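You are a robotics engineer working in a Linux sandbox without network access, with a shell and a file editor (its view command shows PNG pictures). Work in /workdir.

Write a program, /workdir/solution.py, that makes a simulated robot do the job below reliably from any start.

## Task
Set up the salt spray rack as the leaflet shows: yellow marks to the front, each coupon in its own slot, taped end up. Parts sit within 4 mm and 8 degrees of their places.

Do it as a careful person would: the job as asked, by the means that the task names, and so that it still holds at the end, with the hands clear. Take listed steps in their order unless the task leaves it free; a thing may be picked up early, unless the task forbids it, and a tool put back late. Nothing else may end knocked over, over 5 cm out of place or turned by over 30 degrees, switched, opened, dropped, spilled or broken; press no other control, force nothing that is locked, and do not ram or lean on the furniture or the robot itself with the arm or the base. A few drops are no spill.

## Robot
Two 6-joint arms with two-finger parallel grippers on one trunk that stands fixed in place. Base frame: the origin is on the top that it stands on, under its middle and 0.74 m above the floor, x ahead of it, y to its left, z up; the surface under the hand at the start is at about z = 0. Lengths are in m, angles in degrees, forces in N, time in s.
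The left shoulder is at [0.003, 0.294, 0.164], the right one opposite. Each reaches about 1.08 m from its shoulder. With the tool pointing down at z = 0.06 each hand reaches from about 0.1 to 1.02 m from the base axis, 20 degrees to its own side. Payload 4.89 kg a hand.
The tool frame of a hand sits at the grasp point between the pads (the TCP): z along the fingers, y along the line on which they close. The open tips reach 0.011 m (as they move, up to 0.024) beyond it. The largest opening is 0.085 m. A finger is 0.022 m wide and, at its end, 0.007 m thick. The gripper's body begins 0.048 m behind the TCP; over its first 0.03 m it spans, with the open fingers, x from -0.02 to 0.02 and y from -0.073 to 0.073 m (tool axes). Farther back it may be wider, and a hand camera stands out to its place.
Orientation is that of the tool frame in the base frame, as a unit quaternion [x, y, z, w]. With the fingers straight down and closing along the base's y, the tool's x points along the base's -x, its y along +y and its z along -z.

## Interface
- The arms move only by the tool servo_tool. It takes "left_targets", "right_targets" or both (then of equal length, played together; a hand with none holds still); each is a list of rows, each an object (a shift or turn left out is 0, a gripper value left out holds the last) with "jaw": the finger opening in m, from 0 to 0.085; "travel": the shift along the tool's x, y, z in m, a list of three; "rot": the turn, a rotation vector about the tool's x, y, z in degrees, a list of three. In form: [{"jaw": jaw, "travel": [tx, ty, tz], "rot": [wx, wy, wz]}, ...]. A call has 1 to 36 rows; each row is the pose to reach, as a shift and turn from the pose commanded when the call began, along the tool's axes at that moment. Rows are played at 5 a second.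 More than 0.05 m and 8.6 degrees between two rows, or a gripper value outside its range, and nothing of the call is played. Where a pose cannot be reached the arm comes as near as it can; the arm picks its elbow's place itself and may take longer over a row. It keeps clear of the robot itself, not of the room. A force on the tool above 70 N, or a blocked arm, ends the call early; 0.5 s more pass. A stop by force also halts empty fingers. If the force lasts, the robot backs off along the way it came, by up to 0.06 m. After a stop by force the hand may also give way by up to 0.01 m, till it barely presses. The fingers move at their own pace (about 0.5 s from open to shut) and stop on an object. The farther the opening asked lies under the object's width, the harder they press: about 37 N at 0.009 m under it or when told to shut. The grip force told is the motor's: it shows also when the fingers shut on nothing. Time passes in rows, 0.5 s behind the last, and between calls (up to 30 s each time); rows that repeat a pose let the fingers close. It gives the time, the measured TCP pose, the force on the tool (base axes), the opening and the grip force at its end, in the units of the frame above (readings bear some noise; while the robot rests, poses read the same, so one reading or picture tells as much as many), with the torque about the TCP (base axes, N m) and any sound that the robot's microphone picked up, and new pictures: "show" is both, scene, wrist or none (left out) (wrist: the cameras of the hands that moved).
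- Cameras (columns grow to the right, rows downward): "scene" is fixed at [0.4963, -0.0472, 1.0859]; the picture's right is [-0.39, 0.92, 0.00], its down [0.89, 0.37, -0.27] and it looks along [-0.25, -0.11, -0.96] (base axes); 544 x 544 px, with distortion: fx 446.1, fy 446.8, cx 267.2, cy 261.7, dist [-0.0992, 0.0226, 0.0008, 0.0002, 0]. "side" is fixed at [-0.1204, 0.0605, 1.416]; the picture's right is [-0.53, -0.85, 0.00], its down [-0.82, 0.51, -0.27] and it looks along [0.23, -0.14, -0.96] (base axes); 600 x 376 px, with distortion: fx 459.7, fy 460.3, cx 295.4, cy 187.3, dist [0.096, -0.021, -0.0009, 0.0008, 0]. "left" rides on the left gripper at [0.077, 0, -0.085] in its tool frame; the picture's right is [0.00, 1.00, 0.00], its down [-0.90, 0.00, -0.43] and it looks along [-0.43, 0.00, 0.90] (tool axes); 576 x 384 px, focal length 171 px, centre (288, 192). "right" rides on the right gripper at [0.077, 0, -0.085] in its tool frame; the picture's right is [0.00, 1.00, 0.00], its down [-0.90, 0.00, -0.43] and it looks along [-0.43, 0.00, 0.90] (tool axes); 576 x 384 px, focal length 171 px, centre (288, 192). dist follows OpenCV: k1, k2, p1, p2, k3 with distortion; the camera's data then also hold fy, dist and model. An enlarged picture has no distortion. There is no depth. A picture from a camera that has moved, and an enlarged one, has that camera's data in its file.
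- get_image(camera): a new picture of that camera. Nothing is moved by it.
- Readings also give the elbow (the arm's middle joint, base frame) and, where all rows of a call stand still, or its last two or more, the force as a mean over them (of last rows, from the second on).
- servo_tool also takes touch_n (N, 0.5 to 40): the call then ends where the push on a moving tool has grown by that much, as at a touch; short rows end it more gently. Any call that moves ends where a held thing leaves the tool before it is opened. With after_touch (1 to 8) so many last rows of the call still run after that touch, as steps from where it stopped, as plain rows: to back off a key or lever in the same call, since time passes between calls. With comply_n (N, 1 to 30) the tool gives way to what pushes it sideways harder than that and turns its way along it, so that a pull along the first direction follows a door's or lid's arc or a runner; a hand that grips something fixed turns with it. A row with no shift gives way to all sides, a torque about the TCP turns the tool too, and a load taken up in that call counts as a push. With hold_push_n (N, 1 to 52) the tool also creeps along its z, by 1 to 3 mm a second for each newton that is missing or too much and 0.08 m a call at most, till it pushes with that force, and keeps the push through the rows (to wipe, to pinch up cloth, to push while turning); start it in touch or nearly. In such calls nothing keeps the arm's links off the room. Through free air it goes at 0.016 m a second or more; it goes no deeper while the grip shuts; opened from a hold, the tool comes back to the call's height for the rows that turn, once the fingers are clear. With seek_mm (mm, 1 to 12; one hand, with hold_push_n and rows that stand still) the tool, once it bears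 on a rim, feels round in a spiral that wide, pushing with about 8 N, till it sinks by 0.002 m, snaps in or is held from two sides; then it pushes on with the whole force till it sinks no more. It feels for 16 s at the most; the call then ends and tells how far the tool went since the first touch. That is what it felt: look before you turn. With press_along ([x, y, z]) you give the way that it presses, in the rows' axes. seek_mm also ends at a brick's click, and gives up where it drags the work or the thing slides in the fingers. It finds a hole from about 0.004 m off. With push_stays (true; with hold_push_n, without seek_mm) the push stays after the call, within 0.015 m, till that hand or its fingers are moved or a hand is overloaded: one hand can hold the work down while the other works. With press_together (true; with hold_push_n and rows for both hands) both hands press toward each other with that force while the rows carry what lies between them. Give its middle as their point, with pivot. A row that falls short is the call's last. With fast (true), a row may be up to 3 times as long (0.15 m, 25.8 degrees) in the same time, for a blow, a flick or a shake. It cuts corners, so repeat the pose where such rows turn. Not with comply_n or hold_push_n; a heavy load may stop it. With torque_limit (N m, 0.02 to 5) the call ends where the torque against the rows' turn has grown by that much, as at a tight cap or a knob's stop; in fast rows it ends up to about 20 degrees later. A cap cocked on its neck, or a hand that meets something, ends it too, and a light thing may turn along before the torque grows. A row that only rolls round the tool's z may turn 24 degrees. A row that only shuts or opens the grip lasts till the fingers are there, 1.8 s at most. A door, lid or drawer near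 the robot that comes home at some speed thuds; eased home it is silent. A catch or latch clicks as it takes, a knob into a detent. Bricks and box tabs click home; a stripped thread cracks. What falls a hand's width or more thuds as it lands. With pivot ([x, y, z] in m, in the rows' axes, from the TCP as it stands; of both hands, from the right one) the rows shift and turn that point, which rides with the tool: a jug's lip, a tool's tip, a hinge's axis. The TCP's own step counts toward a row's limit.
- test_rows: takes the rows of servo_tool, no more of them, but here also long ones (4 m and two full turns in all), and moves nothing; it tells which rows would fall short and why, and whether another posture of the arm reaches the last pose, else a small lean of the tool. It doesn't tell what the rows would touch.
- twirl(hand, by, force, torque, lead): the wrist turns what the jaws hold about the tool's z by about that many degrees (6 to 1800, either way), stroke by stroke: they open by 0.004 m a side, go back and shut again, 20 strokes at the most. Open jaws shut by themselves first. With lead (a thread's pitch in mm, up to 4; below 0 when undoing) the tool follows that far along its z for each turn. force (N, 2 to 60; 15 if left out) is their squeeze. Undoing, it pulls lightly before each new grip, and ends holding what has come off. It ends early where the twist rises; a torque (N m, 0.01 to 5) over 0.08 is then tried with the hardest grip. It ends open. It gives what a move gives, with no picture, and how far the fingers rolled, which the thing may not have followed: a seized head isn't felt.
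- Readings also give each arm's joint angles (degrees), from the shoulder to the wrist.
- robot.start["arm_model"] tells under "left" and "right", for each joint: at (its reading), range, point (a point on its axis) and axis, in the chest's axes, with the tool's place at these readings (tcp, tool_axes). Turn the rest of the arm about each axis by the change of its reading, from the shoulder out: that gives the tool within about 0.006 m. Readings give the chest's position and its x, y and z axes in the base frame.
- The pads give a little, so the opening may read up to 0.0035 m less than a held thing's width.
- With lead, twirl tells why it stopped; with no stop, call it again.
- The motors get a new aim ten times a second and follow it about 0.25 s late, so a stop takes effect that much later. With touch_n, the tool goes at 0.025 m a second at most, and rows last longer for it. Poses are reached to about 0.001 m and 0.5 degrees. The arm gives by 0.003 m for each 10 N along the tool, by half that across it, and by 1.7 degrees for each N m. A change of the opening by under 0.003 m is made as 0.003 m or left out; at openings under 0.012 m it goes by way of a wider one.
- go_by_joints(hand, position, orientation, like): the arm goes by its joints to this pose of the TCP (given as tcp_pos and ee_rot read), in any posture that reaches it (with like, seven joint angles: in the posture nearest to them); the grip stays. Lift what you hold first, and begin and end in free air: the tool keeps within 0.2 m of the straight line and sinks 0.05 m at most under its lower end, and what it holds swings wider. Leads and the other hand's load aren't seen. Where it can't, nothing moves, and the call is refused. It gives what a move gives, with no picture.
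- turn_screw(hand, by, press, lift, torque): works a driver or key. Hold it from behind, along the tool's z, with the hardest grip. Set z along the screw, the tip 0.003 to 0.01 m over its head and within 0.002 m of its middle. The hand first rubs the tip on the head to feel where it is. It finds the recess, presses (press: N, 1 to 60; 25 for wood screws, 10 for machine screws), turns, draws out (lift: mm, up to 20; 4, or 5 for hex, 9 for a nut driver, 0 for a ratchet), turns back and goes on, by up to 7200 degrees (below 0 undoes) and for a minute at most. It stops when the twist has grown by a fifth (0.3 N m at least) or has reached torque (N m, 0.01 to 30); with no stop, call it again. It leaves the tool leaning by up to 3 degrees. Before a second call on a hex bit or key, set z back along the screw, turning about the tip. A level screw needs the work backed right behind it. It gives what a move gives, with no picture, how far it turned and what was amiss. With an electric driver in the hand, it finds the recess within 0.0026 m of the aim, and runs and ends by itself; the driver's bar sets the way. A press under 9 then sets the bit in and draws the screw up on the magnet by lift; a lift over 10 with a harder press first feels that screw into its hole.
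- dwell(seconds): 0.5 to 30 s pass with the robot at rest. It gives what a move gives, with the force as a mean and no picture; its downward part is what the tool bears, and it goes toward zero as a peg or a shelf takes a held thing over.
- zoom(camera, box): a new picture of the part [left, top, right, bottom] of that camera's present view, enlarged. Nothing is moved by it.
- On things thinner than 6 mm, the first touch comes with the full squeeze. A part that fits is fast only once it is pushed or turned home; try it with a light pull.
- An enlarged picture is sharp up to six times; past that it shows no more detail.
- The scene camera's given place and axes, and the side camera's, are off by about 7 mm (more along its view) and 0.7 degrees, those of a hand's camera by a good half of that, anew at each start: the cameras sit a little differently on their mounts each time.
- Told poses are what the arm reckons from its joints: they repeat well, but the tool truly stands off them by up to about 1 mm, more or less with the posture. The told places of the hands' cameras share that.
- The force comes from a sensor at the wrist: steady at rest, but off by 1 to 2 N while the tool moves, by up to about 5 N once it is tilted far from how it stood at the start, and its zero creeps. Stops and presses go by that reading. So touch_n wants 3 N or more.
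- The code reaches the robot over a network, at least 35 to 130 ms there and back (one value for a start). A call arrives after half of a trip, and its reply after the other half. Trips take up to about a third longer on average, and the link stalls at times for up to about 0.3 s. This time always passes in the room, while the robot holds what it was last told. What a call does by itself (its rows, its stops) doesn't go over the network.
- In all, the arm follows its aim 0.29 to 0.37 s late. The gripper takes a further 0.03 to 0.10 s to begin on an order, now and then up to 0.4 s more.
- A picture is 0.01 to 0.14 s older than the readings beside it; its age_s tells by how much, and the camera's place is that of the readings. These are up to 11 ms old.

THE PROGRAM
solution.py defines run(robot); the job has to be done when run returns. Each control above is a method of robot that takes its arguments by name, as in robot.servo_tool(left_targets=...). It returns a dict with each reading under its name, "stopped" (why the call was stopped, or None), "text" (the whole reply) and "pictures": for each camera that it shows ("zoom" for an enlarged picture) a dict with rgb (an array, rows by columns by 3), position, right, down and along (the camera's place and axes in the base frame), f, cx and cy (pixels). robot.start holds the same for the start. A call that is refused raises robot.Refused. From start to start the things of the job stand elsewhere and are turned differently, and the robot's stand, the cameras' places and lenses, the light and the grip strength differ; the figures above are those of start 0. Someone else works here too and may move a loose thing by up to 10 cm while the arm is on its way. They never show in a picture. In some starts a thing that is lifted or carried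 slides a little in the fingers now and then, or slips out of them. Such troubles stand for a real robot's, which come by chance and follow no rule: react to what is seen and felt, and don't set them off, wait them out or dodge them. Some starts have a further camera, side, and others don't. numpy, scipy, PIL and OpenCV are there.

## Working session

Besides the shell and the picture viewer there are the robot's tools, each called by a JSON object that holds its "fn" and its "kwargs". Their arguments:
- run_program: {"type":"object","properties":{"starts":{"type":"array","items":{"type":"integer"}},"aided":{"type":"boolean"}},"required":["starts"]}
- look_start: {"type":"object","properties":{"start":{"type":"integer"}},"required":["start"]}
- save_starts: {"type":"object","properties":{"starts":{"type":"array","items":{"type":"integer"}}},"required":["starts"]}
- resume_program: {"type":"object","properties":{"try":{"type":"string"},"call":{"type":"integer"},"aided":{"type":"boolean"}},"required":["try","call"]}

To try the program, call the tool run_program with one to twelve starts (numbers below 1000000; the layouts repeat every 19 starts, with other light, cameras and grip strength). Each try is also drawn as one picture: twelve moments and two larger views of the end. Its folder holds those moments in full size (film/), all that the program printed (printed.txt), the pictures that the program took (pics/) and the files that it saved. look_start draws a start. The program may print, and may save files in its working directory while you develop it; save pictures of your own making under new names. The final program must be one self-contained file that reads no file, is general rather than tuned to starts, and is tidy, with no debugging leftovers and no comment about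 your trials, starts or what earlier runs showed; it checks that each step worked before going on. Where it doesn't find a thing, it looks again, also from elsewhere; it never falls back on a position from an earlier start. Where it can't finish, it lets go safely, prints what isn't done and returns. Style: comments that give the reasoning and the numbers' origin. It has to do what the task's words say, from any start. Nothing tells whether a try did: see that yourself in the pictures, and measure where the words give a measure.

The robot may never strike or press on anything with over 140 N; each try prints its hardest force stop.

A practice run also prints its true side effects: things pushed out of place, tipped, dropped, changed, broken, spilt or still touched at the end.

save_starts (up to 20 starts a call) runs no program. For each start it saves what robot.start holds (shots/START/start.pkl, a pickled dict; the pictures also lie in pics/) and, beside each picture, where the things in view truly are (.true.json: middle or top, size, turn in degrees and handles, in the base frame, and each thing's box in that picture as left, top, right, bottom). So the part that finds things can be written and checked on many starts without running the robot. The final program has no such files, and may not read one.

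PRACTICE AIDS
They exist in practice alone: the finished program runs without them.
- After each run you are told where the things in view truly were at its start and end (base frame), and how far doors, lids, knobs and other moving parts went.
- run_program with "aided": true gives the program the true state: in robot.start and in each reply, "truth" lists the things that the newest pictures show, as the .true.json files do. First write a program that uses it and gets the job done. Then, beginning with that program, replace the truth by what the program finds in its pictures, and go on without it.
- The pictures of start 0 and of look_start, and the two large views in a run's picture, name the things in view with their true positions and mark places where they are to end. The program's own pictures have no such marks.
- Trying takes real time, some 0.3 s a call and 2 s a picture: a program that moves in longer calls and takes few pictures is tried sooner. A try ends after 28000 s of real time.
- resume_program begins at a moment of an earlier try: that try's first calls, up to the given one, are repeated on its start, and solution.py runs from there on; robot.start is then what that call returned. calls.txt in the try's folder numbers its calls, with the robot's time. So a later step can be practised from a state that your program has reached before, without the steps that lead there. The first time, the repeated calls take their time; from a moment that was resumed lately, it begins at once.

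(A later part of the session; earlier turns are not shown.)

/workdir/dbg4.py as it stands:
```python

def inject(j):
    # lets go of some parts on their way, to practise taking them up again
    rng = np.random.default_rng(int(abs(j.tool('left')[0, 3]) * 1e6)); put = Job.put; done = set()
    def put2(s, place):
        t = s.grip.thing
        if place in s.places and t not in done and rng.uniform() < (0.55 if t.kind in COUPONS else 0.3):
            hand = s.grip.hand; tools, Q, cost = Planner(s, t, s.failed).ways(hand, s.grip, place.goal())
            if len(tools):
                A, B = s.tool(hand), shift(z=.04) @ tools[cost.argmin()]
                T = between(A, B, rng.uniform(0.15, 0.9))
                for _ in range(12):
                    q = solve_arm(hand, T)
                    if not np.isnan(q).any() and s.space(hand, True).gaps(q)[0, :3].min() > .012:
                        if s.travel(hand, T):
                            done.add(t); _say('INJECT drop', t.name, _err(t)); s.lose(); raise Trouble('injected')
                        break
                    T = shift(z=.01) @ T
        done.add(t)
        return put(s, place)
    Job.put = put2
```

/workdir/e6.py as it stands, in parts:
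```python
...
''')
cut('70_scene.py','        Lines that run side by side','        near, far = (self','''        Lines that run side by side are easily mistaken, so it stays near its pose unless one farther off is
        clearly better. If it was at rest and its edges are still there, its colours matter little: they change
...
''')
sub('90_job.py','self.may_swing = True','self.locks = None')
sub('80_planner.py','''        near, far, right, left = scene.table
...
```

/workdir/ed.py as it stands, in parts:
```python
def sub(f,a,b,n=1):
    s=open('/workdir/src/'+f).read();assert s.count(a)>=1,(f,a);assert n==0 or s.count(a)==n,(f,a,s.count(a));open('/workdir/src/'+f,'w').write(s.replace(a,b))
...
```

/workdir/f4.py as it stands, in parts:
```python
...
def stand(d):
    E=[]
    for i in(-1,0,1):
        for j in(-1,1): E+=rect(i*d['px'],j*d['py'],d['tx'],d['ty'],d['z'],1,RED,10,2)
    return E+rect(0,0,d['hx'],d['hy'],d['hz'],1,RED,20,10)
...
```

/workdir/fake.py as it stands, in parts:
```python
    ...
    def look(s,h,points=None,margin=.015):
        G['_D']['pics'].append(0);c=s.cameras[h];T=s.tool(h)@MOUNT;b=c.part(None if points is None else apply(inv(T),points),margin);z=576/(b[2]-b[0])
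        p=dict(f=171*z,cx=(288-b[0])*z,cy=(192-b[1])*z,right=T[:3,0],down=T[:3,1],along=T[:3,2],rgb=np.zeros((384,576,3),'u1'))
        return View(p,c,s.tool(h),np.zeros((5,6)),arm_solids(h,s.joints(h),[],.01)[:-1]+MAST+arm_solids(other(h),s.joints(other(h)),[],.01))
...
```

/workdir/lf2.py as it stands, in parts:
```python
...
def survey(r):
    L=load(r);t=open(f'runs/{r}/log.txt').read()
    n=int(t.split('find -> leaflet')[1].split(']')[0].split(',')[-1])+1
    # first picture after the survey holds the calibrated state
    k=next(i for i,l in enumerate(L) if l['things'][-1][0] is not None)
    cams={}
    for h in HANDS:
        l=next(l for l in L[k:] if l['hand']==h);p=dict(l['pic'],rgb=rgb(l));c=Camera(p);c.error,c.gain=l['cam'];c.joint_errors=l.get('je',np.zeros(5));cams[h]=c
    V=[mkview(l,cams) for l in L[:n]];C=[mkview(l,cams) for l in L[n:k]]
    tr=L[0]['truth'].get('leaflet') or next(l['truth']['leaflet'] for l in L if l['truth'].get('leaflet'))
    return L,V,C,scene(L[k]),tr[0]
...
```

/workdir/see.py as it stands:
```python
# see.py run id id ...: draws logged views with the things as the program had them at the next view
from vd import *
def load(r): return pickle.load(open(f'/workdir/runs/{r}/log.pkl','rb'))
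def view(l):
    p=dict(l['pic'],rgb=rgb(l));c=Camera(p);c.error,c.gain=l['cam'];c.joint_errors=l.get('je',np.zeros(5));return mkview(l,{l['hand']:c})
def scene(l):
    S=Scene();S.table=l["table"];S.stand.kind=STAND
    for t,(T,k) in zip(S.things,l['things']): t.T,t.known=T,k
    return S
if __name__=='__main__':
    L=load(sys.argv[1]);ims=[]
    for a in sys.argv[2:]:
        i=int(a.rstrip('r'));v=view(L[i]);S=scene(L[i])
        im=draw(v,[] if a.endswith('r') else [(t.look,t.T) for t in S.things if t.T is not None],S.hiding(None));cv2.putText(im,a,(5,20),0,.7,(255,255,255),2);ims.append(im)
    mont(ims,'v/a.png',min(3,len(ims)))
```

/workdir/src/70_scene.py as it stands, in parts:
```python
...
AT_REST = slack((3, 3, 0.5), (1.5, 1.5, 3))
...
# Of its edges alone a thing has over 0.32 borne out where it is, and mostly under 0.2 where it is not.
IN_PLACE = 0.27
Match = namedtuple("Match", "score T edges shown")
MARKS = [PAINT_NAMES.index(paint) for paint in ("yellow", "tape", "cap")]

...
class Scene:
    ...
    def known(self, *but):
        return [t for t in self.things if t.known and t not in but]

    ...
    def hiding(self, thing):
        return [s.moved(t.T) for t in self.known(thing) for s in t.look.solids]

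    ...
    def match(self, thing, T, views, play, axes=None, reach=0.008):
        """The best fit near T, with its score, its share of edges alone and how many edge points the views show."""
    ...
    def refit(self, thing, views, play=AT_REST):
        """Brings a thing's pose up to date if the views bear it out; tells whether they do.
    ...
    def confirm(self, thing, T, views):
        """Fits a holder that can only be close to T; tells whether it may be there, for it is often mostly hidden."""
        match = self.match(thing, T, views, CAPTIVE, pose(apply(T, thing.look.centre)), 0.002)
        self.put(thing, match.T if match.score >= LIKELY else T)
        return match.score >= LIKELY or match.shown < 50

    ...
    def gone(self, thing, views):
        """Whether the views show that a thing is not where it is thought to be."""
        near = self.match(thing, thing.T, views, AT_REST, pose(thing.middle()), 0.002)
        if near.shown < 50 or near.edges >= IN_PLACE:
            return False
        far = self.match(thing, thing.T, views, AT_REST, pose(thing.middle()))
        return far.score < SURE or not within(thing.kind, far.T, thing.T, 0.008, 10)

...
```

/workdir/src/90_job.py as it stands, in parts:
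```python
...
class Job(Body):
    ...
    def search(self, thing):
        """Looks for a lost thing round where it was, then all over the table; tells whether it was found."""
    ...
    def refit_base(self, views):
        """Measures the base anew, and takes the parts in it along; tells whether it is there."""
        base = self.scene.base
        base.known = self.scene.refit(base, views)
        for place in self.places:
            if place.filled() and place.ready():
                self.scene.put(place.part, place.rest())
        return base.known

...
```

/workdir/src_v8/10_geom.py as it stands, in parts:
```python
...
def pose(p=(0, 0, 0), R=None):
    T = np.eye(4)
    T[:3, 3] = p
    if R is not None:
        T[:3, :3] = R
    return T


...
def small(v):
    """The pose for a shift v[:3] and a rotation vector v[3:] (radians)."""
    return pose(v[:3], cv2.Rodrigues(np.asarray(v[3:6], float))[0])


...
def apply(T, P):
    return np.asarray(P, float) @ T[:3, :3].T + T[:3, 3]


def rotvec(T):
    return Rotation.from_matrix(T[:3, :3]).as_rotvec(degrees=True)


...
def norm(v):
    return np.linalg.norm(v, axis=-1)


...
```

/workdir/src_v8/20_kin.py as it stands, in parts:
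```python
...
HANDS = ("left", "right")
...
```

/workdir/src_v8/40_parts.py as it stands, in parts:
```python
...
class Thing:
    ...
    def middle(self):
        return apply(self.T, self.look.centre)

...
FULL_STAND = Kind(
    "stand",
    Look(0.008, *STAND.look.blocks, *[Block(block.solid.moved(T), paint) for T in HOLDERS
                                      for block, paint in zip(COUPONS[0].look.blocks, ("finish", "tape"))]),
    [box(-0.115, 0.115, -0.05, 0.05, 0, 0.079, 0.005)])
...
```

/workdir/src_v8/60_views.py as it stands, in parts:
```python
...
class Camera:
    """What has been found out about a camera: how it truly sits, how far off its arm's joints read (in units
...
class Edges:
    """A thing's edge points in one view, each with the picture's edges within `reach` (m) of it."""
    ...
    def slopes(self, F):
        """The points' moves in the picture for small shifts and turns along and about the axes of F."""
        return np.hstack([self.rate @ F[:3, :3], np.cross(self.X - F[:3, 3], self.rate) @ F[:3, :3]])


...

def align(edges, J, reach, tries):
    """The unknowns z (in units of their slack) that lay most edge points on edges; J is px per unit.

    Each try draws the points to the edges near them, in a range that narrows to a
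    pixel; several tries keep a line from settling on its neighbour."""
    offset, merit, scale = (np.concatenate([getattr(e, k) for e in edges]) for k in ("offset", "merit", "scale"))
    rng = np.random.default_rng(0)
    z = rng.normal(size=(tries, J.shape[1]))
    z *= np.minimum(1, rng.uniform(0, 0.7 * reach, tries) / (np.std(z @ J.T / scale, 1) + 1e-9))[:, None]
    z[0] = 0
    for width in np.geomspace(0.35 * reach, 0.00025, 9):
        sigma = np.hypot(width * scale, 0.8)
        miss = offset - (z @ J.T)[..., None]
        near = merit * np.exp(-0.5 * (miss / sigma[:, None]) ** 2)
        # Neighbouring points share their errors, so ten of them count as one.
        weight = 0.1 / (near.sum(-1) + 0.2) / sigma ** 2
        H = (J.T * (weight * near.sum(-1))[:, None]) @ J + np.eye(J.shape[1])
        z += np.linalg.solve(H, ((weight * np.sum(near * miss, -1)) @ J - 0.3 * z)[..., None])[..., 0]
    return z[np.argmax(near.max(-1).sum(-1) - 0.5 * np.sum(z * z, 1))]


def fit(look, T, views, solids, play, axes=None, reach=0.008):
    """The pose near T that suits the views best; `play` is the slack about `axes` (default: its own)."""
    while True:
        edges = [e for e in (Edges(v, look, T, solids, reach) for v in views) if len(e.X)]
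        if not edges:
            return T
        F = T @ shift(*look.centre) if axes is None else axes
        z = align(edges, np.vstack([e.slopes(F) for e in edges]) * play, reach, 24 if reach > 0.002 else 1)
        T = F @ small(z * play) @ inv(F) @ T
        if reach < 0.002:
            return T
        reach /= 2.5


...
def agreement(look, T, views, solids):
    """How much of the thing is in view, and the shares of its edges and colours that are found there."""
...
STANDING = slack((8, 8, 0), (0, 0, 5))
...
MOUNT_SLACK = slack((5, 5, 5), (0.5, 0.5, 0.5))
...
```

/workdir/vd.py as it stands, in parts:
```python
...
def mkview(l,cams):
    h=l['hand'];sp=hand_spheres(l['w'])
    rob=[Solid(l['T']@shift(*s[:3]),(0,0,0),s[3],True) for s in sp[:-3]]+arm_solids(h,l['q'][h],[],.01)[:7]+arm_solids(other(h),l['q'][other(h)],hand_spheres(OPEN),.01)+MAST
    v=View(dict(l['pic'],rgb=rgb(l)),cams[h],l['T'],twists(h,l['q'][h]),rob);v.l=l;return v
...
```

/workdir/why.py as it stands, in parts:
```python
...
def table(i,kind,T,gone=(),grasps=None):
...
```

```bash
cd /workdir && cat > t26.py <<'E'
from see import *
import glob,re
from multiprocessing import Pool
def cal(things,views,hiding,mode):
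    cameras = list({id(v.camera): v.camera for v in views}.values())
    for reach in (0.016, 0.008, 0.004, 0.002, 0.001):
        edges, rows = [], []
        for c in cameras:
            if mode[0]=='decay': c.joint_errors=c.joint_errors*mode[1]
        for i, thing in enumerate(things):
            for view in views:
                e = Edges(view, thing.look, thing.T, hiding(thing), reach)
                if len(e.X):
                    of_things, of_cameras = np.zeros((len(things), 6, len(e.X))), np.zeros((len(cameras), 11, len(e.X)))
                    of_things[i] = (e.slopes(thing.T) * STANDING).T
                    of_cameras[cameras.index(view.camera)] = -np.vstack([(e.slopes(view.T) * MOUNT_SLACK).T, view.twists @ e.slopes(np.eye(4)).T])
                    edges.append(e); rows.append(np.vstack([*of_things, *of_cameras]).T)
        z = align(edges, np.vstack(rows), reach, 1)
        for thing, step in zip(things, z[:6 * len(things)].reshape(-1, 6)): thing.T = thing.T @ small(step * STANDING)
        for camera, step in zip(cameras, z[6 * len(things):].reshape(-1, 11)):
            camera.error = camera.error @ small(step[:6] * MOUNT_SLACK)
            camera.joint_errors = camera.joint_errors + step[6:]
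            if mode[0]=='clip': camera.joint_errors=camera.joint_errors.clip(-mode[1],mode[1])
def one(r):
    L=load(r);n=[i for i,l in enumerate(L) if l['things'][-1][0] is not None][0];txt=open(f'runs/{r}/log.txt').read()
    n1=len(re.search(r'find -> funnel True [\d.]+ \[(.*?)\]',txt)[1].split(','));n2=[i for i,l in enumerate(L) if l['things'][0][0] is not None and l['pic']['f']>0][0]
    tests=[(m[1],int(m[2]),np.array([int(m[k]) for k in (3,4,5)])/1e3) for m in re.finditer(r'refit -> (\w+) ok [\d.]+ \[(\d+)\] \[(-?\d+), (-?\d+), (-?\d+)\]',txt)]
    out=r
    cams={h:Camera(dict(L[0]['pic'],rgb=np.zeros((384,576,3)))) for h in HANDS}
    for h in HANDS: cams[h].gain=next((m['cam'][1] for m in L[n:] if m['hand']==h),np.ones(3))
    V=[mkview(l,cams) for l in L[:n]];TV=[mkview(L[i],cams) for _,i,_ in tests]
    for mode in (('none',),('clip',1.5),('decay',.7),('decay',.0)):
        for c in cams.values(): c.error=np.eye(4);c.joint_errors=np.zeros(5)
        S=scene(L[n]);S.stand.kind=FULL_STAND
        for t in S.things[10:]: t.known=False
        for k in range(3): cal(S.known(),V[:n1],S.hiding,mode)
        cal(S.known(),V,S.hiding,mode)
        E={h:[] for h in HANDS}
        for (name,i,X),v in zip(tests,TV):
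            Q=scene(L[i]);t=min([t for t in Q.things if t.name==name and t.T is not None],key=lambda t:norm(t.middle()-X))
            c=np.array([x['centre'] for x in L[i]['truth'].get(name,[])]).reshape(-1,3)
            if not len(c) or norm(c-X).min()>.008: continue
            m=Q.match(t,t.T,[v],AT_REST,pose(t.middle()));E[L[i]['hand']].append(norm((c-apply(m.T,t.look.centre))[:,:2]).min()*1e3)
        out+=f" | {mode[0][0]} "+' '.join(f"{np.mean(E[h]) if E[h] else 0:.1f}/{max(E[h],default=0):.1f}" for h in HANDS)+f" j{max(np.abs(c.joint_errors).max() for c in cams.values()):.1f}"
    print(out,flush=True)
if __name__=='__main__':
    with Pool(2) as p: p.map(one,sys.argv[1:],1)
E
OMP_NUM_THREADS=1 timeout 570 python3 t26.py 028_start3808 026_start3808 028_start3817 026_start3802 030_start7026 030_start7012 030_start7013 030_start7028 030_start7019 030_start7025
```

```text
026_start3808 | n 0.0/0.0 1.7/2.3 j5.5 | c 0.0/0.0 0.7/1.0 j1.5 | d 0.0/0.0 0.9/1.3 j3.2 | d 0.0/0.0 0.7/1.1 j1.5
028_start3808 | n 3.8/6.3 1.7/2.6 j5.5 | c 1.9/5.3 0.6/1.5 j1.5 | d 2.9/4.0 0.7/1.6 j3.4 | d 1.1/1.9 0.8/1.6 j1.7
028_start3817 | n 1.0/1.8 1.1/1.9 j2.8 | c 1.2/2.0 1.1/1.9 j1.5 | d 1.0/1.8 1.1/1.8 j2.8 | d 0.9/1.8 1.0/1.5 j2.6
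026_start3802 | n 0.5/0.9 0.6/1.2 j2.6 | c 0.5/1.0 0.7/1.2 j1.5 | d 0.5/0.9 0.6/1.2 j2.6 | d 0.5/0.9 0.6/1.2 j2.4
030_start7026 | n 0.6/1.4 0.8/1.5 j1.9 | c 0.8/1.5 0.8/1.4 j1.5 | d 0.6/1.3 0.8/1.4 j1.9 | d 0.6/1.2 0.8/1.4 j1.8
030_start7012 | n 0.5/1.1 0.7/1.3 j0.6 | c 0.5/1.1 0.7/1.3 j0.6 | d 0.5/1.1 0.7/1.3 j0.6 | d 0.5/1.1 0.7/1.4 j0.5
030_start7013 | n 0.6/1.2 0.7/1.2 j0.9 | c 0.6/1.2 0.7/1.2 j0.9 | d 0.6/1.2 0.7/1.2 j0.9 | d 0.6/1.2 0.7/1.2 j0.9
030_start7028 | n 0.6/1.3 0.9/1.7 j0.9 | c 0.6/1.3 0.9/1.7 j0.8 | d 0.6/1.3 0.9/1.7 j0.8 | d 0.6/1.3 0.9/1.7 j0.8
030_start7019 | n 0.8/2.5 0.5/0.9 j0.6 | c 0.8/2.5 0.5/0.9 j0.6 | d 0.8/2.5 0.5/1.0 j0.5 | d 0.8/2.5 0.5/1.0 j0.5
030_start7025 | n 0.8/1.3 0.7/1.4 j0.5 | c 0.8/1.3 0.7/1.5 j0.5 | d 0.8/1.3 0.7/1.4 j0.5 | d 0.7/1.2 0.7/1.4 j0.5
```

```bash
cd /workdir && python3 - <<'E'
s=open('t26.py').read()
src=open('src/60_views.py').read()
al=src[src.index('def align('):src.index('def fit(')].replace('def align(edges, J, reach, tries):','def align2(edges, J, reach, tries, had, w):').replace('- 0.3 * z)','- w * (z + had))')
s=s.replace('def cal(',al+'def cal(',1)
s=s.replace("        z = align(edges, np.vstack(rows), reach, 1)\n","""        had=np.r_[np.zeros(6*len(things)),np.concatenate([np.r_[np.r_[c.error[:3,3],np.radians(rotvec(c.error))]/MOUNT_SLACK*mode[2],c.joint_errors] for c in cameras])] if mode[0]=='prior' else 0
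        z = align2(edges, np.vstack(rows), reach, 1, had, mode[1] if mode[0]=='prior' else .3)
""")
s=s.replace("(('none',),('clip',1.5),('decay',.7),('decay',.0))","(('prior',.3,0),('prior',.3,1),('prior',1,1),('decay',.0))")
open('t27.py','w').write(s)
E
OMP_NUM_THREADS=1 timeout 570 python3 t27.py 028_start3808 026_start3808 028_start3817 026_start3802 030_start7026 030_start7012 030_start7013 030_start7028 030_start7019 030_start7025
```

```text
026_start3808 | p 0.0/0.0 0.6/0.8 j2.7 | p 0.0/0.0 0.6/0.8 j2.7 | p 0.0/0.0 0.5/0.9 j2.0 | d 0.0/0.0 0.7/1.1 j1.5
028_start3808 | p 2.8/5.4 0.6/1.5 j3.3 | p 2.6/4.9 0.6/1.5 j3.2 | p 2.2/5.4 0.6/1.5 j2.4 | d 1.1/1.9 0.8/1.6 j1.7
028_start3817 | p 0.9/1.7 0.9/1.5 j2.8 | p 0.9/1.7 1.0/1.7 j2.8 | p 0.9/1.6 0.8/1.3 j2.7 | d 0.9/1.8 1.0/1.5 j2.6
026_start3802 | p 0.5/0.8 0.6/1.1 j2.6 | p 0.5/0.8 0.6/1.1 j2.6 | p 0.5/0.8 0.5/1.1 j2.6 | d 0.5/0.9 0.6/1.2 j2.4
030_start7026 | p 0.6/1.3 0.8/1.4 j1.9 | p 0.6/1.3 0.8/1.4 j1.9 | p 0.6/1.2 0.7/1.3 j1.9 | d 0.6/1.2 0.8/1.4 j1.8
030_start7012 | p 0.5/1.1 0.7/1.4 j0.5 | p 0.5/1.1 0.7/1.4 j0.5 | p 0.5/1.1 0.7/1.4 j0.4 | d 0.5/1.1 0.7/1.4 j0.5
030_start7013 | p 0.6/1.2 0.7/1.2 j0.9 | p 0.6/1.2 0.7/1.2 j0.9 | p 0.6/1.2 0.7/1.2 j0.8 | d 0.6/1.2 0.7/1.2 j0.9
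030_start7028 | p 0.6/1.3 0.9/1.7 j0.8 | p 0.6/1.3 0.9/1.7 j0.8 | p 0.6/1.3 0.9/1.7 j0.7 | d 0.6/1.3 0.9/1.7 j0.8
030_start7019 | p 0.8/2.5 0.5/1.0 j0.5 | p 0.8/2.5 0.5/1.0 j0.5 | p 0.8/2.5 0.5/1.0 j0.5 | d 0.8/2.5 0.5/1.0 j0.5
030_start7025 | p 0.7/1.2 0.7/1.4 j0.5 | p 0.7/1.2 0.7/1.4 j0.5 | p 0.7/1.1 0.7/1.4 j0.5 | d 0.7/1.2 0.7/1.4 j0.5
```

```bash
cd /workdir && sed -i "s/for mode in (('none',),('clip',1.5),('decay',.7),('decay',.0)):/for mode in (('none',),('decay',.0)):/" t26.py && OMP_NUM_THREADS=1 timeout 575 python3 t26.py $(ls runs | grep -E "^(029|028|030)_" | grep -v "3808\|7026\|7012\|7013\|7028\|7019\|7025")
```

```text
028_start3811 | n 0.6/1.1 0.5/1.2 j1.1 | d 0.6/1.1 0.5/1.1 j1.0
028_start3817 | n 1.0/1.8 1.1/1.9 j2.8 | d 0.9/1.8 1.0/1.5 j2.6
028_start3819 | n 0.6/1.2 0.9/1.6 j0.7 | d 0.6/1.2 0.9/1.6 j0.7
028_start3818 | n 1.1/1.7 1.1/1.6 j1.4 | d 1.0/1.6 1.0/1.5 j1.3
028_start3821 | n 0.9/1.3 0.7/1.4 j0.9 | d 0.9/1.3 0.7/1.4 j0.8
028_start3820 | n 0.5/1.0 1.0/1.6 j1.6 | d 0.5/0.9 0.9/1.6 j1.4
028_start3822 | n 0.7/1.4 0.7/1.3 j1.4 | d 0.6/1.3 0.6/1.2 j1.2
028_start3823 | n 0.7/1.6 1.0/5.7 j0.9 | d 0.7/1.6 1.0/5.5 j0.8
028_start3824 | n 0.7/1.2 0.7/1.0 j1.7 | d 0.7/1.2 0.6/1.0 j1.7
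029_start3819 | n 0.6/1.4 0.7/1.1 j1.2 | d 0.6/1.4 0.7/1.1 j1.2
029_start3825 | n 0.5/0.9 0.6/0.9 j0.8 | d 0.5/0.9 0.6/0.9 j0.7
029_start3826 | n 0.7/1.9 0.6/1.2 j1.0 | d 0.7/1.9 0.5/1.2 j1.0
029_start3827 | n 0.8/2.8 0.7/2.8 j0.6 | d 0.8/2.8 0.6/1.8 j0.5
029_start3828 | n 0.6/1.5 0.7/3.5 j0.8 | d 0.6/1.5 0.7/3.5 j0.7
029_start3830 | n 0.6/1.7 0.5/1.3 j0.6 | d 0.6/1.7 0.5/1.3 j0.6
029_start3829 | n 0.7/1.4 0.5/0.9 j0.7 | d 0.6/1.3 0.5/1.0 j0.6
029_start3832 | n 0.5/1.1 0.5/0.9 j1.0 | d 0.5/1.2 0.5/0.9 j0.9
029_start3831 | n 0.9/1.4 0.7/1.2 j0.8 | d 0.8/1.3 0.6/1.2 j0.7
029_start3834 | n 0.6/1.2 0.7/1.2 j0.7 | d 0.6/1.2 0.6/1.2 j0.6
029_start3833 | n 0.4/0.5 0.6/1.1 j1.6 | d 0.4/0.6 0.6/1.1 j1.5
029_start3836 | n 0.5/0.8 0.8/2.3 j0.7 | d 0.6/0.8 0.9/2.4 j0.6
030_start7015 | n 0.6/2.2 0.7/1.1 j0.8 | d 0.6/2.2 0.7/1.3 j0.6
030_start7017 | n 0.6/1.0 0.8/1.4 j0.9 | d 0.6/1.0 0.7/1.3 j0.9
030_start7020 | n 0.6/0.7 0.5/2.1 j0.9 | d 0.6/0.7 0.5/2.2 j0.8
030_start7027 | n 0.7/1.0 0.9/3.0 j0.9 | d 0.6/0.9 0.9/3.1 j0.8
030_start7024 | n 0.6/1.3 0.5/1.0 j1.1 | d 0.6/1.2 0.5/1.0 j1.1
030_start7029 | n 0.6/1.0 0.9/1.6 j0.8 | d 0.7/1.0 0.9/1.6 j0.7
```

```bash
cd /workdir && python3 - <<'E'
from ed import *
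sub('60_views.py','''        edges, rows = [], []
        for i, thing in enumerate(things):
''','''        edges, rows = [], []
        for camera in cameras:  # worked out afresh, or they would creep where the views leave them open
            camera.joint_errors = np.zeros(5)
        for i, thing in enumerate(things):
''')
sub('60_views.py',"camera.joint_errors = camera.joint_errors + step[6:]","camera.joint_errors = step[6:]")
sub('70_scene.py','''IN_PLACE = 0.27
''','''IN_PLACE = 0.27
ENOUGH = 50  # with fewer edge points in view, lines that happen to lie there count for too much
''')
sub('70_scene.py',"match.shown < 50","match.shown < ENOUGH")
sub('70_scene.py',"near.shown < 50","near.shown < ENOUGH")
sub('90_job.py','''        """Measures the base anew, and takes the parts in it along; tells whether it is there."""
        base = self.scene.base
        base.known = self.scene.refit(base, views)
''','''        """Measures the base anew if enough of it shows, and takes the parts in it along; tells whether it is there."""
        base = self.scene.base
        if agreement(base.look, base.T, views, self.scene.hiding(base))[0] >= ENOUGH:
            base.known = self.scene.refit(base, views)
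''')
E
./mk.sh devtail.py; cat src/10_geom.py src/20_kin.py src/30_solids.py src/50_arms.py src/55_plan.py
```

```text
2570 solution.py
"""Sets up the salt spray rack as its leaflet shows.

1. The hand cameras sweep the table. Things are found by their colours and measured by fitting their
   edges, which also tells how the two cameras truly sit.
2. In the leaflet's order (combs, coupons from the back row to the front, collectors, funnels) each part
   gets the hand and grasp that have room at both ends. It is measured again before it is gripped and in
   the fingers, is let into its seat by touch, and is looked at once it has been let go.
3. A part that has moved or slipped out is searched for and taken up as it lies, if need be by way of a
   stop on the table. At the end the rack is looked over from all sides.
"""
from collections import Counter, namedtuple
from contextlib import suppress
from copy import copy
from functools import cached_property

import cv2
import numpy as np
from scipy.optimize import linear_sum_assignment
from scipy.spatial.transform import Rotation

# ------------------------------------------------------------------ poses
# A pose is a 4 x 4 matrix; lengths are in m, angles in degrees.


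def pose(p=(0, 0, 0), R=None):
    T = np.eye(4)
    T[:3, 3] = p
    if R is not None:
        T[:3, :3] = R
    return T


def shift(x=0.0, y=0.0, z=0.0):
    return pose((x, y, z))


def turn(axis, angle):
    return pose(R=Rotation.from_euler(axis, angle, degrees=True).as_matrix())


def flat(x, y, yaw, z=0.0):
    """The pose of something that stands upright."""
    return shift(x, y, z) @ turn("z", yaw)


def small(v):
    """The pose for a shift v[:3] and a rotation vector v[3:] (radians)."""
    return pose(v[:3], cv2.Rodrigues(np.asarray(v[3:6], float))[0])


def inv(T):
    return pose(-T[:3, :3].T @ T[:3, 3], T[:3, :3].T)


def apply(T, P):
    return np.asarray(P, float) @ T[:3, :3].T + T[:3, 3]


def rotvec(T):
    return Rotation.from_matrix(T[:3, :3]).as_rotvec(degrees=True)


def yaw_of(T):
    return np.degrees(np.arctan2(T[1, 0], T[0, 0]))


def norm(v):
    return np.linalg.norm(v, axis=-1)


def unit(v):
    v = np.asarray(v, float)
    return v / np.maximum(norm(v), 1e-12)[..., None]


def angle(a, b):
    return np.degrees(np.arccos(np.clip(unit(a) @ unit(b), -1, 1)))


def gap(A, B):
    """How far apart two poses are: (m, degrees)."""
    return norm(A[:3, 3] - B[:3, 3]), norm(rotvec(inv(A) @ B))


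def between(A, B, t):
    R = Rotation.from_rotvec(t * rotvec(inv(A) @ B), degrees=True).as_matrix()
    return pose(A[:3, 3] + t * (B[:3, 3] - A[:3, 3]), A[:3, :3] @ R)


def frame(p, z, x):
    """The pose at p with this z axis and the x axis as near to x as can be."""
    z = unit(z)
    x = unit(np.asarray(x, float) - z * (z @ np.asarray(x, float)))
    return pose(p, np.column_stack([x, np.cross(z, x), z]))


def grid(area, step, z):
    """Points at the height z all over an area, given by its near, far, right and left edge."""
    near, far, right, left = area
    return np.stack(np.meshgrid(np.arange(near, far, step), np.arange(right, left, step), z), -1).reshape(-1, 3)


DOWN = turn("y", 180)  # the tool's fingers straight down


# ------------------------------------------------------------------ the arms
# Link lengths are those of robot.start["arm_model"] with its joints turned to
# zero. The left arm is the mirror image of the right one. q holds the six
# moving joints (the third of the seven readings is always 0).
HANDS = ("left", "right")
MIRROR = {"left": np.array([1.0, -1.0, 1.0]), "right": np.ones(3)}
ARM_FOOT = np.array([0.06, -0.42, 0.164])
UPPER, FORE, ASIDE, WRIST, TOOL = 0.425, 0.392, 0.134, 0.100, 0.242
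# The joints' ranges less a few degrees; the fifth also keeps off its two
# singular postures (0 and 180) and the elbow off the stretched one.
Q_LOW = np.array([-160.0, -90.0, 14.0, -60.0, 15.0, -171.0])
Q_HIGH = np.array([160.0, 105.0, 161.0, 265.0, 165.0, 171.0])
UP = np.array([0.0, 0.0, 1.0])


def other(hand):
    return "left" if hand == "right" else "right"


def skeleton(hand, Q):
    """For rows of joint angles: the tool poses and the links' axes as capsules."""
    q1, q2, q3, q4, q5, q6 = np.radians(np.atleast_2d(Q)).T[:, :, None]
    u = np.cos(q1) * [1, 0, 0] + np.sin(q1) * [0, 1, 0]
    a = np.cross(UP, u)
    elbow = ARM_FOOT + UPPER * (np.sin(q2) * u + np.cos(q2) * UP)
    wrist = elbow + FORE * (np.sin(q2 + q3) * u + np.cos(q2 + q3) * UP)
    pitch = q2 + q3 - q4
    link = np.cos(pitch) * u - np.sin(pitch) * UP
    z = np.cos(q5) * a + np.sin(q5) * np.cross(a, link)
    x = -np.cos(q6) * link - np.sin(q6) * np.cross(z, link)
    hub = wrist + ASIDE * a + WRIST * link
    ends = np.stack([
        ARM_FOOT - 0.10 * UP + 0 * a, ARM_FOOT + 0.02 * UP + 0 * a,  # foot
        ARM_FOOT + 0 * a, ARM_FOOT + 0.155 * a,                      # shoulder
        ARM_FOOT + 0.138 * a, elbow + 0.138 * a,                     # upper arm
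        elbow + 0.155 * a, elbow + 0.02 * a,                         # elbow
        elbow + 0.007 * a, wrist + 0.007 * a,                        # forearm
        wrist - 0.02 * a, wrist + ASIDE * a,                         # wrist 1
        wrist + ASIDE * a - 0.03 * link, hub,                        # wrist 2
        hub - 0.03 * z, hub + 0.10 * z], 1)                          # wrist 3
    m = MIRROR[hand]
    T = np.zeros((len(u), 4, 4))
    T[:, :3, 0], T[:, :3, 2], T[:, :3, 3], T[:, 3, 3] = x * m, z * m, (hub + TOOL * z) * m, 1
    T[:, :3, 1] = np.cross(T[:, :3, 2], T[:, :3, 0])
    return T, (ends * m).reshape(len(u), -1, 2, 3)


LINK_RADII = np.array([0.070, 0.064, 0.054, 0.062, 0.043, 0.044, 0.044, 0.042])
# The tool stands off its told pose by up to a millimetre: that is about this much at a joint (degrees).
JOINT_SLACK = 0.1


def twists(hand, q):
    """The tool's shift and turn about the base's origin for the slack of each joint but the last."""
    T = skeleton(hand, q + JOINT_SLACK * np.eye(6, k=-1))[0]
    D = T[1:] @ inv(T[0])
    return np.hstack([D[:, :3, 3], Rotation.from_matrix(D[:, :3, :3]).as_rotvec()])


def solve_arm(hand, T):
    """Joint angles (elbow up, as at the start) for tool poses; NaN where there are none."""
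    T = np.reshape(T, (-1, 4, 4))
    m = MIRROR[hand]
    x, z = T[:, :3, 0] * m, T[:, :3, 2] * m
    hub = T[:, :3, 3] * m - TOOL * z - ARM_FOOT
    with np.errstate(invalid="ignore", divide="ignore"):
        q1 = np.arctan2(hub[:, 1], hub[:, 0]) - np.arcsin(ASIDE / np.hypot(hub[:, 0], hub[:, 1]))
        u = np.stack([np.cos(q1), np.sin(q1), 0 * q1], 1)
        a = np.cross(UP, u)
        q5 = np.arccos(np.clip(np.sum(z * a, 1), -1, 1))
        link = unit(np.cross(z, a))
        pitch = np.arctan2(-link[:, 2], np.sum(link * u, 1))
        wrist = hub - WRIST * link
        r, h = np.sum(wrist * u, 1), wrist[:, 2]
        q3 = np.arccos((r * r + h * h - UPPER ** 2 - FORE ** 2) / (2 * UPPER * FORE))
        q2 = np.arctan2(r, h) - np.arctan2(FORE * np.sin(q3), UPPER + FORE * np.cos(q3))
        q6 = np.arctan2(-np.sum(x * np.cross(z, link), 1), -np.sum(x * link, 1))
    Q = np.degrees(np.stack([np.arctan2(u[:, 1], u[:, 0]), q2, q3, q2 + q3 - pitch, q5, q6], 1))
    Q[~np.all((Q >= Q_LOW) & (Q <= Q_HIGH), 1)] = np.nan
    return Q


# ------------------------------------------------------------------ solids
class Solid:
    """A box or an upright cylinder about the pose T, grown all round by `skin`."""

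    def __init__(self, T, half, skin=0.0, round_=False):
        self.T, self.half, self.skin, self.round = T, np.asarray(half, float), skin, round_
        self.reach = np.abs(T[:3, :3]) @ self.half + skin

    def moved(self, T, skin=0.0):
        return Solid(T @ self.T, self.half, self.skin + skin, self.round)

    def distance(self, P):
        d = np.abs((P - self.T[:3, 3]) @ self.T[:3, :3])
        if self.round:
            d = np.stack([np.hypot(d[..., 0], d[..., 1]), d[..., 2]], -1) - self.half[1:]
        else:
            d = d - self.half
        return norm(np.maximum(d, 0)) + np.minimum(d.max(-1), 0) - self.skin

    def blocks(self, eye, P):
        """Which of the sight lines from `eye` to the points P pass through the solid."""
        a = (eye - self.T[:3, 3]) @ self.T[:3, :3]
        d = (P - eye) @ self.T[:3, :3] + 1e-12
        h = self.half + self.skin
        t = (np.stack([-h, h])[:, None] - a) / d
        near, far = t.min(0), t.max(0)
        if self.round:
            A, B = np.sum(d[:, :2] ** 2, 1), d[:, :2] @ a[:2]
            root = B * B - A * (a[:2] @ a[:2] - h[0] ** 2)
            s = np.sqrt(np.maximum(root, 0))
            near[:, 0], far[:, 0] = (-B - s) / A, np.where(root > 0, (-B + s) / A, -1)
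        return np.maximum(near.max(1), 0) < np.minimum(far.min(1), 1)


def box(x0, x1, y0, y1, z0, z1, skin=0.0):
    return Solid(shift((x0 + x1) / 2, (y0 + y1) / 2, (z0 + z1) / 2),
                 ((x1 - x0) / 2, (y1 - y0) / 2, (z1 - z0) / 2), skin)


def drum(r, z0, z1, x=0.0, y=0.0):
    return Solid(shift(x, y, (z0 + z1) / 2), (r, r, (z1 - z0) / 2), round_=True)


def rod(a, b, r):
    a, b = np.asarray(a, float), np.asarray(b, float)
    T = frame((a + b) / 2, b - a + 1e-9, (0.6, 0.7, 0.123))
    return Solid(T, (0, 0, norm(b - a) / 2), r, round_=True)


def grown(solids, skin):
    return [s.moved(np.eye(4), skin) for s in solids]


FAR = 0.05  # clearances are not told apart beyond this


def clearance(solids, P, r):
    """The least gap between the solids and spheres (P: n x m x 3, radii r), for each of the n."""
    r = np.broadcast_to(r, P.shape[:2])
    least = np.full(P.shape[:2], FAR)
    low, high = (P - r[..., None]).min(0) - FAR, (P + r[..., None]).max(0) + FAR
    for s in solids:
        m = np.all((s.T[:3, 3] + s.reach > low) & (s.T[:3, 3] - s.reach < high), 1)
        if m.any():
            least[:, m] = np.minimum(least[:, m], s.distance(P[:, m]) - r[:, m])
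    return least.min(1)


# ------------------------------------------------------------------ the robot's body
# The camera mast between the arms (foot, plate, pole, head), measured in pictures.
MAST = [drum(0.048, 0, 0.08), box(-0.118, 0.078, -0.028, 0.028, 0.07, 0.112),
        rod((-0.005, 0, 0.10), (-0.155, 0, 0.75), 0.024), box(-0.19, -0.05, -0.10, 0.10, 0.75, 0.97)]
FEET = {hand: [drum(*size, *(ARM_FOOT * MIRROR[hand])[:2]) for size in ((0.078, 0, 0.05), (0.07, 0.05, 0.23))]
        for hand in HANDS}
FIXED = MAST + FEET["left"] + FEET["right"]
OPEN = 0.085


def tip_reach(jaw):
    """How far the tips stand beyond the TCP: they swing on links 57.5 mm long."""
    return np.sqrt(0.0575 ** 2 - (0.037 - (OPEN - jaw) / 2) ** 2) - 0.033


def hand_spheres(jaw):
    """The gripper as spheres (x, y, z, r in the tool frame); the first PADS are the fingers."""
    w, t = jaw / 2, tip_reach(jaw)
    knuckle = np.array([w + 0.024, t - 0.052])
    corner = np.array([np.interp(jaw, [0, 0.032, OPEN], v)
                       for v in ([0.052, 0.058, 0.062], [-0.062, -0.070, -0.084])])
    side = [(x, w + 0.0036, t - 0.0036, 0.0036) for x in (-0.0078, 0, 0.0078)]
    side += [(x, w + 0.0068, t - z, 0.0068) for x in (-0.005, 0.005)
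             for z in (0.012, 0.019, 0.026, 0.033)]
    pads = [(x, s * y, z, r) for s in (-1, 1) for x, y, z, r in side]
    side = [(x, w + y, t - z, 0.008) for x in (-0.0065, 0.0065)
            for y, z in ((0.008, 0.043), (0.016, 0.051), (0.024, 0.051))]
    side += [(0, *(knuckle + k * (corner - knuckle)), 0.015) for k in (0.3, 0.65, 1)]
    side += [(x, 0.013 + k * (w - 0.006), -0.078 + k * (t + 0.032), 0.008)
             for x in (-0.012, 0.012) for k in (0.5, 0.75)]
    side += [(0, 0.015, -0.068, 0.022), (0, 0.028, -0.088, 0.022),   # palm
             (-0.041, 0.008, -0.094, 0.019), (-0.041, 0.008, -0.110, 0.019)]  # box at its back
    rest = [(x, s * y, z, r) for s in (-1, 1) for x, y, z, r in side]
    rest += [(0, 0, -0.128, 0.044), (0.052, 0, -0.114, 0.012), (0.081, 0, -0.098, 0.024)]  # camera
    return np.array(pads + rest)


PADS = 22
# The links that move, as spheres strung along their capsules.
_STRUNG = [(i, t) for i, n in enumerate((0, 5, 12, 5, 14, 6, 5, 5)) for t in np.linspace(0, 1, n)]
LINK_OF, ALONG = np.array([i for i, _ in _STRUNG]), np.array([t for _, t in _STRUNG])
SHOULDER = LINK_OF + ALONG <= 2
# The joints' housings at the ends of upper arm and forearm stand out this much more (measured by touch).
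BULGES = {(2, 0): 0.033, (2, 1): 0.036, (4, 0): 0.032, (4, 1): 0.016}
BULGE = np.array([BULGES.get(sphere, 0) for sphere in _STRUNG])


def link_spheres(links):
    a, b = links[:, LINK_OF, 0], links[:, LINK_OF, 1]
    return a + ALONG[:, None] * (b - a), LINK_RADII[LINK_OF]


def carried(T, spheres):
    return spheres[:, :3] @ T[:, :3, :3].transpose(0, 2, 1) + T[:, None, :3, 3], spheres[:, 3]


def to_links(links, which, P, r):
    """The least gap between spheres and some links of the same arm, posture by posture."""
    least = np.full(len(P), FAR)
    for i in which:
        a, d = links[:, i, :1], links[:, i, 1:] - links[:, i, :1]
        t = np.clip(np.sum((P - a) * d, -1) / np.sum(d * d, -1), 0, 1)
        least = np.minimum(least, (norm(P - a - t[..., None] * d) - r).min(1) - LINK_RADII[i])
    return least


def arm_solids(hand, q, spheres, skin=0.0):
    """An arm with its gripper, as an obstacle for the other arm or for a camera."""
    T, links = skeleton(hand, q)
    solids = [rod(a, b, r + skin) for (a, b), r in zip(links[0], LINK_RADII)]
    return solids + [Solid(T[0] @ shift(*s[:3]), (0, 0, 0), s[3] + skin, True) for s in spheres]


# ------------------------------------------------------------------ moving the arms
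class Trouble(Exception):
    """A step did not go as planned; the caller looks again and tries anew."""


class Short(Trouble):
    """The robot's own guard has held an arm back."""


class Arms:
    """The robot's latest readings, and poses turned into rows of servo_tool."""

    def __init__(self, robot):
        self.robot, self.state = robot, dict(robot.start)

    def call(self, name, **arguments):
        try:
            reply = getattr(self.robot, name)(**arguments)
        except self.robot.Refused as refusal:
            raise Trouble(f"a call was refused ({refusal})") from None
        self.state.update(reply)
        return reply

    def tool(self, hand):
        R = Rotation.from_quat(self.state[hand + "_ee_rot"]).as_matrix()
        return pose(self.state[hand + "_tcp_pos"], R)

    def joints(self, hand):
        return np.delete(np.array(self.state[hand + "_joint angles"], float), 2)

    def jaw(self, hand):
        return float(np.clip(self.state[hand + "_gripper_width"], 0, OPEN))

    def follow(self, hand, poses, step, rest=0, touch=None):
        """Plays a path of closely spaced poses; tells whether it ended early at a touch of so many N.

        Rows are picked from it as far apart as `step` (m) and the turn that goes
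        with it (8 degrees for 45 mm) allow; `rest` rows let the arm come to rest."""
        poses = np.asarray(poses)
        while len(poses):
            D = inv(self.tool(hand)) @ poses
            moves = np.hstack([D[:, :3, 3], Rotation.from_matrix(D[:, :3, :3]).as_rotvec(degrees=True)])
            picked, last = [], np.zeros(6)
            for i, move in enumerate(moves):
                ahead = moves[min(i + 1, len(moves) - 1)] - last
                if i == len(moves) - 1 or max(norm(ahead[:3]), norm(ahead[3:]) * 0.045 / 8) > step:
                    picked.append(i)
                    last = move
                    if len(picked) == 36 - rest or norm(move[3:]) > 150:
                        break
            aim, poses = poses[picked[-1]], poses[picked[-1] + 1:]
            picked += picked[-1:] * (0 if len(poses) else rest)
            rows = [{"travel": moves[i, :3].tolist(), "rot": moves[i, 3:].tolist()} for i in picked]
            options = {"touch_n": touch} if touch else {}
            stopped = self.call("servo_tool", **{hand + "_targets": rows}, **options)["stopped"]
            if stopped and "as was asked" in stopped:
                return True
            if stopped:
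                raise Trouble(stopped)
            if gap(self.tool(hand), aim)[0] > 0.012:
                raise Short(f"the {hand} arm fell short")
        return False

    def line(self, hand, T, step=0.03, rest=0, touch=None):
        now = self.tool(hand)
        far, turned = gap(now, T)
        n = int(4 * max(far, turned * 0.045 / 8) / step) + 1
        return self.follow(hand, [between(now, T, (i + 1) / n) for i in range(n)], step, rest, touch)

    def settle(self, hand, T):
        """Goes straight to T and takes out what the move left over."""
        for _ in range(3):
            far, turned = gap(self.tool(hand), T)
            if far > 0.0004 or turned > 0.2:
                self.line(hand, T, 0.012, rest=2)

    def set_jaw(self, hand, jaw):
        self.call("servo_tool", **{hand + "_targets": [{"jaw": float(np.clip(jaw, 0, OPEN))}] * 2})


# ------------------------------------------------------------------ room to move
# Gaps that the robot's own guard keeps, over and above the model of its body:
# to the same arm, to the other arm and to the mast.
GUARD_SELF, GUARD_OTHER, GUARD_MAST = 0.025, 0.033, 0.008
# The room wanted on the way: of hand and of arm to things, and of both beyond the guard.
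# A load, which moves slowly, makes do with less if it has no other way.
MARGINS, TIGHT_MARGINS = (0.02, 0.012, 0.012), (0.007, 0.007, 0.005)
# How far the farthest part of the arm moves for a degree of each joint, in m.
SWEEP = np.radians([0.8, 0.8, 0.6, 0.3, 0.27, 0.12])


def stretch(postures, step=0.012):
    """Closely spaced postures on the straight joint moves through those given."""
    legs = [np.linspace(a, b, int(norm((b - a) * SWEEP) / step) + 2)[1:] for a, b in zip(postures, postures[1:])]
    return np.vstack([postures[0], *legs])


def swing(hand, q, solids):
    """The range in which the first joint can turn from the posture q.

    The shoulder goes round 77 mm over the table: just over a collector that stands there, but not over coupons."""
    Q = q + np.arange(-340, 341)[:, None] * np.eye(6)[0]
    L, r = link_spheres(skeleton(hand, Q)[1])
    room = clearance(solids, L[:, SHOULDER], (r + BULGE)[SHOULDER])
    barred = np.flatnonzero(room < min(room[340] - 1e-5, 0.0005))
    return Q[barred[barred < 340].max(initial=0), 0] + 1, Q[barred[barred > 340].min(initial=680), 0] - 1


class Space:
    """Where one arm may be, with a given jaw opening and load.

    Walls stand on the `table`'s far and side edges; `load` are spheres in the tool frame;
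    `neighbour` is the posture of the other arm, or None if that is still to be chosen."""

    def __init__(self, hand, jaw, solids, table, swing=(-180, 180), neighbour=None, load=None):
        self.hand, self.solids, self.table, self.swing, self.load = hand, solids, table, swing, load
        self.spheres, self.margins = hand_spheres(jaw), MARGINS
        idle = other(hand)
        arm = []
        if neighbour is not None:
            T = skeleton(idle, neighbour)[0][0]
            arm = [*arm_solids(idle, neighbour, []), box(-0.02, 0.02, -0.08, 0.08, -0.1, 0.024).moved(T),
                   box(-0.06, 0.105, -0.035, 0.035, -0.15, -0.074).moved(T)]
        self.body = grown(arm + FEET[idle], GUARD_OTHER) + grown(MAST, GUARD_MAST)
        self.foot = grown(FEET[hand], GUARD_OTHER)

    def swung(self, Q):
        """The postures, with the first joint turned no farther than it can be."""
        Q = np.array(Q, float)
        Q[..., 0] = np.clip(Q[..., 0], self.swing[0] + 0.5, self.swing[1] - 0.5)
        return Q

    def draw(self, rng, count):
        """Random postures in which the tool points roughly down."""
        Q = rng.uniform([-130, -50, 30, -40, 55, -165], [140, 60, 150, 40, 125, 165], (count, 6))
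        Q[:, 3] += Q[:, 1] + Q[:, 2]
        return self.swung(Q)

    def to_things(self, P, r):
        _, far, right, left = self.table
        booth = np.min([P[..., 2], far - P[..., 0], left - P[..., 1], P[..., 1] - right], 0) - r
        return np.minimum(clearance(self.solids, P, r), booth.min(1))

    def gaps(self, Q):
        """For each posture the three kinds of room in MARGINS, and the height of forearm and hand."""
        T, links = skeleton(self.hand, Q)
        H, hand_r = carried(T, self.spheres)
        L, link_r = link_spheres(links)
        wrist = LINK_OF >= 5
        body = np.min([clearance(self.body + self.foot, H, hand_r), clearance(self.body, L, link_r),
                       to_links(links, (0, 1, 2, 4), H, hand_r) - GUARD_SELF,
                       to_links(links, (0, 1, 2), L[:, wrist], link_r[wrist]) - GUARD_SELF], 0)
        # A wrist that came over the first joint's axis would make the arm whip round.
        ahead = np.cross(links[:, 1, 1] - links[:, 1, 0], links[:, 6, 1] - links[:, 1, 0])[:, 2] / 0.155
        body = np.minimum(body, -MIRROR[self.hand][1] * ahead - 0.07)
        height = np.minimum((H[..., 2] - hand_r).min(1), (L[..., 2] - link_r)[:, LINK_OF >= 4].min(1))
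        # The model is the rougher the farther from the pads: 2 mm more for the hand, 6 for the arm.
        hand = self.to_things(H, hand_r + 0.002 * (np.arange(len(hand_r)) >= PADS))
        if self.load is not None:
            C, load_r = carried(T, self.load)
            hand = np.minimum(hand, self.to_things(C, load_r))
            body = np.min([body, clearance(self.body, C, load_r) + GUARD_MAST,
                           to_links(links, (0, 1, 2, 4), C, load_r) - 0.01], 0)
        arm = self.to_things(L[:, ~SHOULDER], (link_r + np.maximum(BULGE, 0.006))[~SHOULDER])
        q1 = np.atleast_2d(Q)[:, 0]
        return np.stack([hand, np.where((q1 < self.swing[0]) | (q1 > self.swing[1]), -FAR, arm), body, height], 1)

    def roomy(self, Q, floor):
        """Which of the postures (NaN for none) have the full margins and lie above `floor`."""
        ok = ~np.isnan(Q[:, 0])
        if ok.any():
            ok[ok] = np.all(self.gaps(Q[ok]) >= (*MARGINS, floor), 1)
        return ok

    def room(self, paths):
        """The least room to things and beyond the guard, along each of some short paths of tool poses."""
        paths = np.asarray(paths)
        Q = solve_arm(self.hand, paths).reshape(len(paths), -1, 6)
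        with np.errstate(invalid="ignore"):
            ok = np.all(np.abs(np.diff(Q, axis=1, prepend=Q[:, :1])) < 60, (1, 2))
        least = np.full((len(paths), 2), -1.0)
        if ok.any():
            hand, arm, body, _ = self.gaps(Q[ok].reshape(-1, 6)).reshape(ok.sum(), -1, 4).min(1).T
            least[ok] = np.column_stack([np.minimum(hand, arm), body])
        return least

    def free(self, Q, ends, floor, slope=0.25):
        """Which postures have their margins, or less only near one of the `ends` that has less itself."""
        away = norm((Q[:, None] - ends) * SWEEP)[..., None]
        wanted = np.minimum((self.gaps(ends) - 0.002 + slope * away).min(1), (*self.margins, floor))
        return np.all(self.gaps(Q) >= wanted, 1)

    def rise(self, q, floor):
        """Postures in which the hand stands ever higher over where it is, as far as it can rise."""
        postures, T = [q], skeleton(self.hand, q)[0][0]
        for higher in solve_arm(self.hand, [shift(z=z) @ T for z in (0.02, 0.04, 0.07, 0.11, 0.16, 0.22, 0.3)]):
            if not np.all(np.abs(higher - postures[-1]) < 60):
                break
            if not self.free(stretch([postures[-1], higher]), postures[-1][None], floor, 0).all():
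                break
            postures.append(higher)
        return postures

    def route(self, start, goal, floor, detours, came):
        """Legs (lists of postures) from start to goal: up as little as will do, across, down. Or None."""
        if self.gaps(goal)[0, :3].min() < -0.005:
            return None
        up, down = self.rise(start, floor), self.rise(goal, floor)
        for i, j in sorted(np.ndindex(len(up), len(down)), key=lambda ij: sum(ij) + max(ij)):
            across = np.array([up[i], down[j]])
            if self.free(stretch(across), across, floor).all():
                return [leg for leg in (up[:i + 1], across, down[j::-1]) if len(leg) > 1]
        up, down = up[:5], down[:5]
        across = detours and self.search(np.array([up[-1], down[-1]]), floor, came)
        return across and [leg for leg in (up, *zip(across, across[1:]), down[::-1]) if len(leg) > 1]

    def search(self, ends, floor, came):
        """Grows a tree of free moves from each end until the two meet (RRT-Connect).

        The first tree begins with the postures by which the arm `came`."""
        rng = np.random.default_rng(0)
        trees = [[[q]] for q in ends]

        def nearest(tree, q):
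            return tree[np.argmin(norm((np.array([branch[-1] for branch in tree]) - q) * SWEEP))]

        def free(a, b):
            return self.free(stretch([a, b], 0.02), ends, floor, 0.1).all()

        def shortened(path):
            if len(path) < 3:
                return path
            farthest = next(j for j in range(len(path) - 1, 0, -1) if j == 1 or free(path[0], path[j]))
            return path[:1] + shortened(path[farthest:])

        for q in came:
            if free(nearest(trees[0], q)[-1], q):
                trees[0].append(nearest(trees[0], q) + [q])
        for i, q in enumerate(self.draw(rng, 600)):
            tree, met = trees[i % 2], trees[1 - i % 2]
            branch = nearest(tree, q)
            q = branch[-1] + (q - branch[-1]) * min(1, rng.uniform(0.05, 0.4) / norm((q - branch[-1]) * SWEEP))
            Q = stretch([branch[-1], q], 0.02)
            Q = Q[np.logical_and.accumulate(self.free(Q, ends, floor, 0.1))]
            if len(Q) > 1:
                tree.append(branch + [Q[-1]])
                if free(Q[-1], nearest(met, Q[-1])[-1]):
                    return shortened((tree[-1] + nearest(met, Q[-1])[::-1])[::-1 if i % 2 else 1])
        return None
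```

```bash
cd /workdir && python3 - <<'E'
from ed import *
sub('10_geom.py','''3. A part that has moved or slipped out is searched for and taken up as it lies, if need be by way of a
   stop on the table. At the end the rack is looked over from all sides.
''','''3. A part that has moved or slipped out is searched for and taken up as it lies, if need be by way of a
   stop on the table. If no grasp has room, it is pushed clear, or what is in the way is taken out first.
4. At the end the rack is looked over from all sides, and what is amiss is done again.
''')
E
./mk.sh devtail.py dbg4.py
```

```text
2592 solution.py
```

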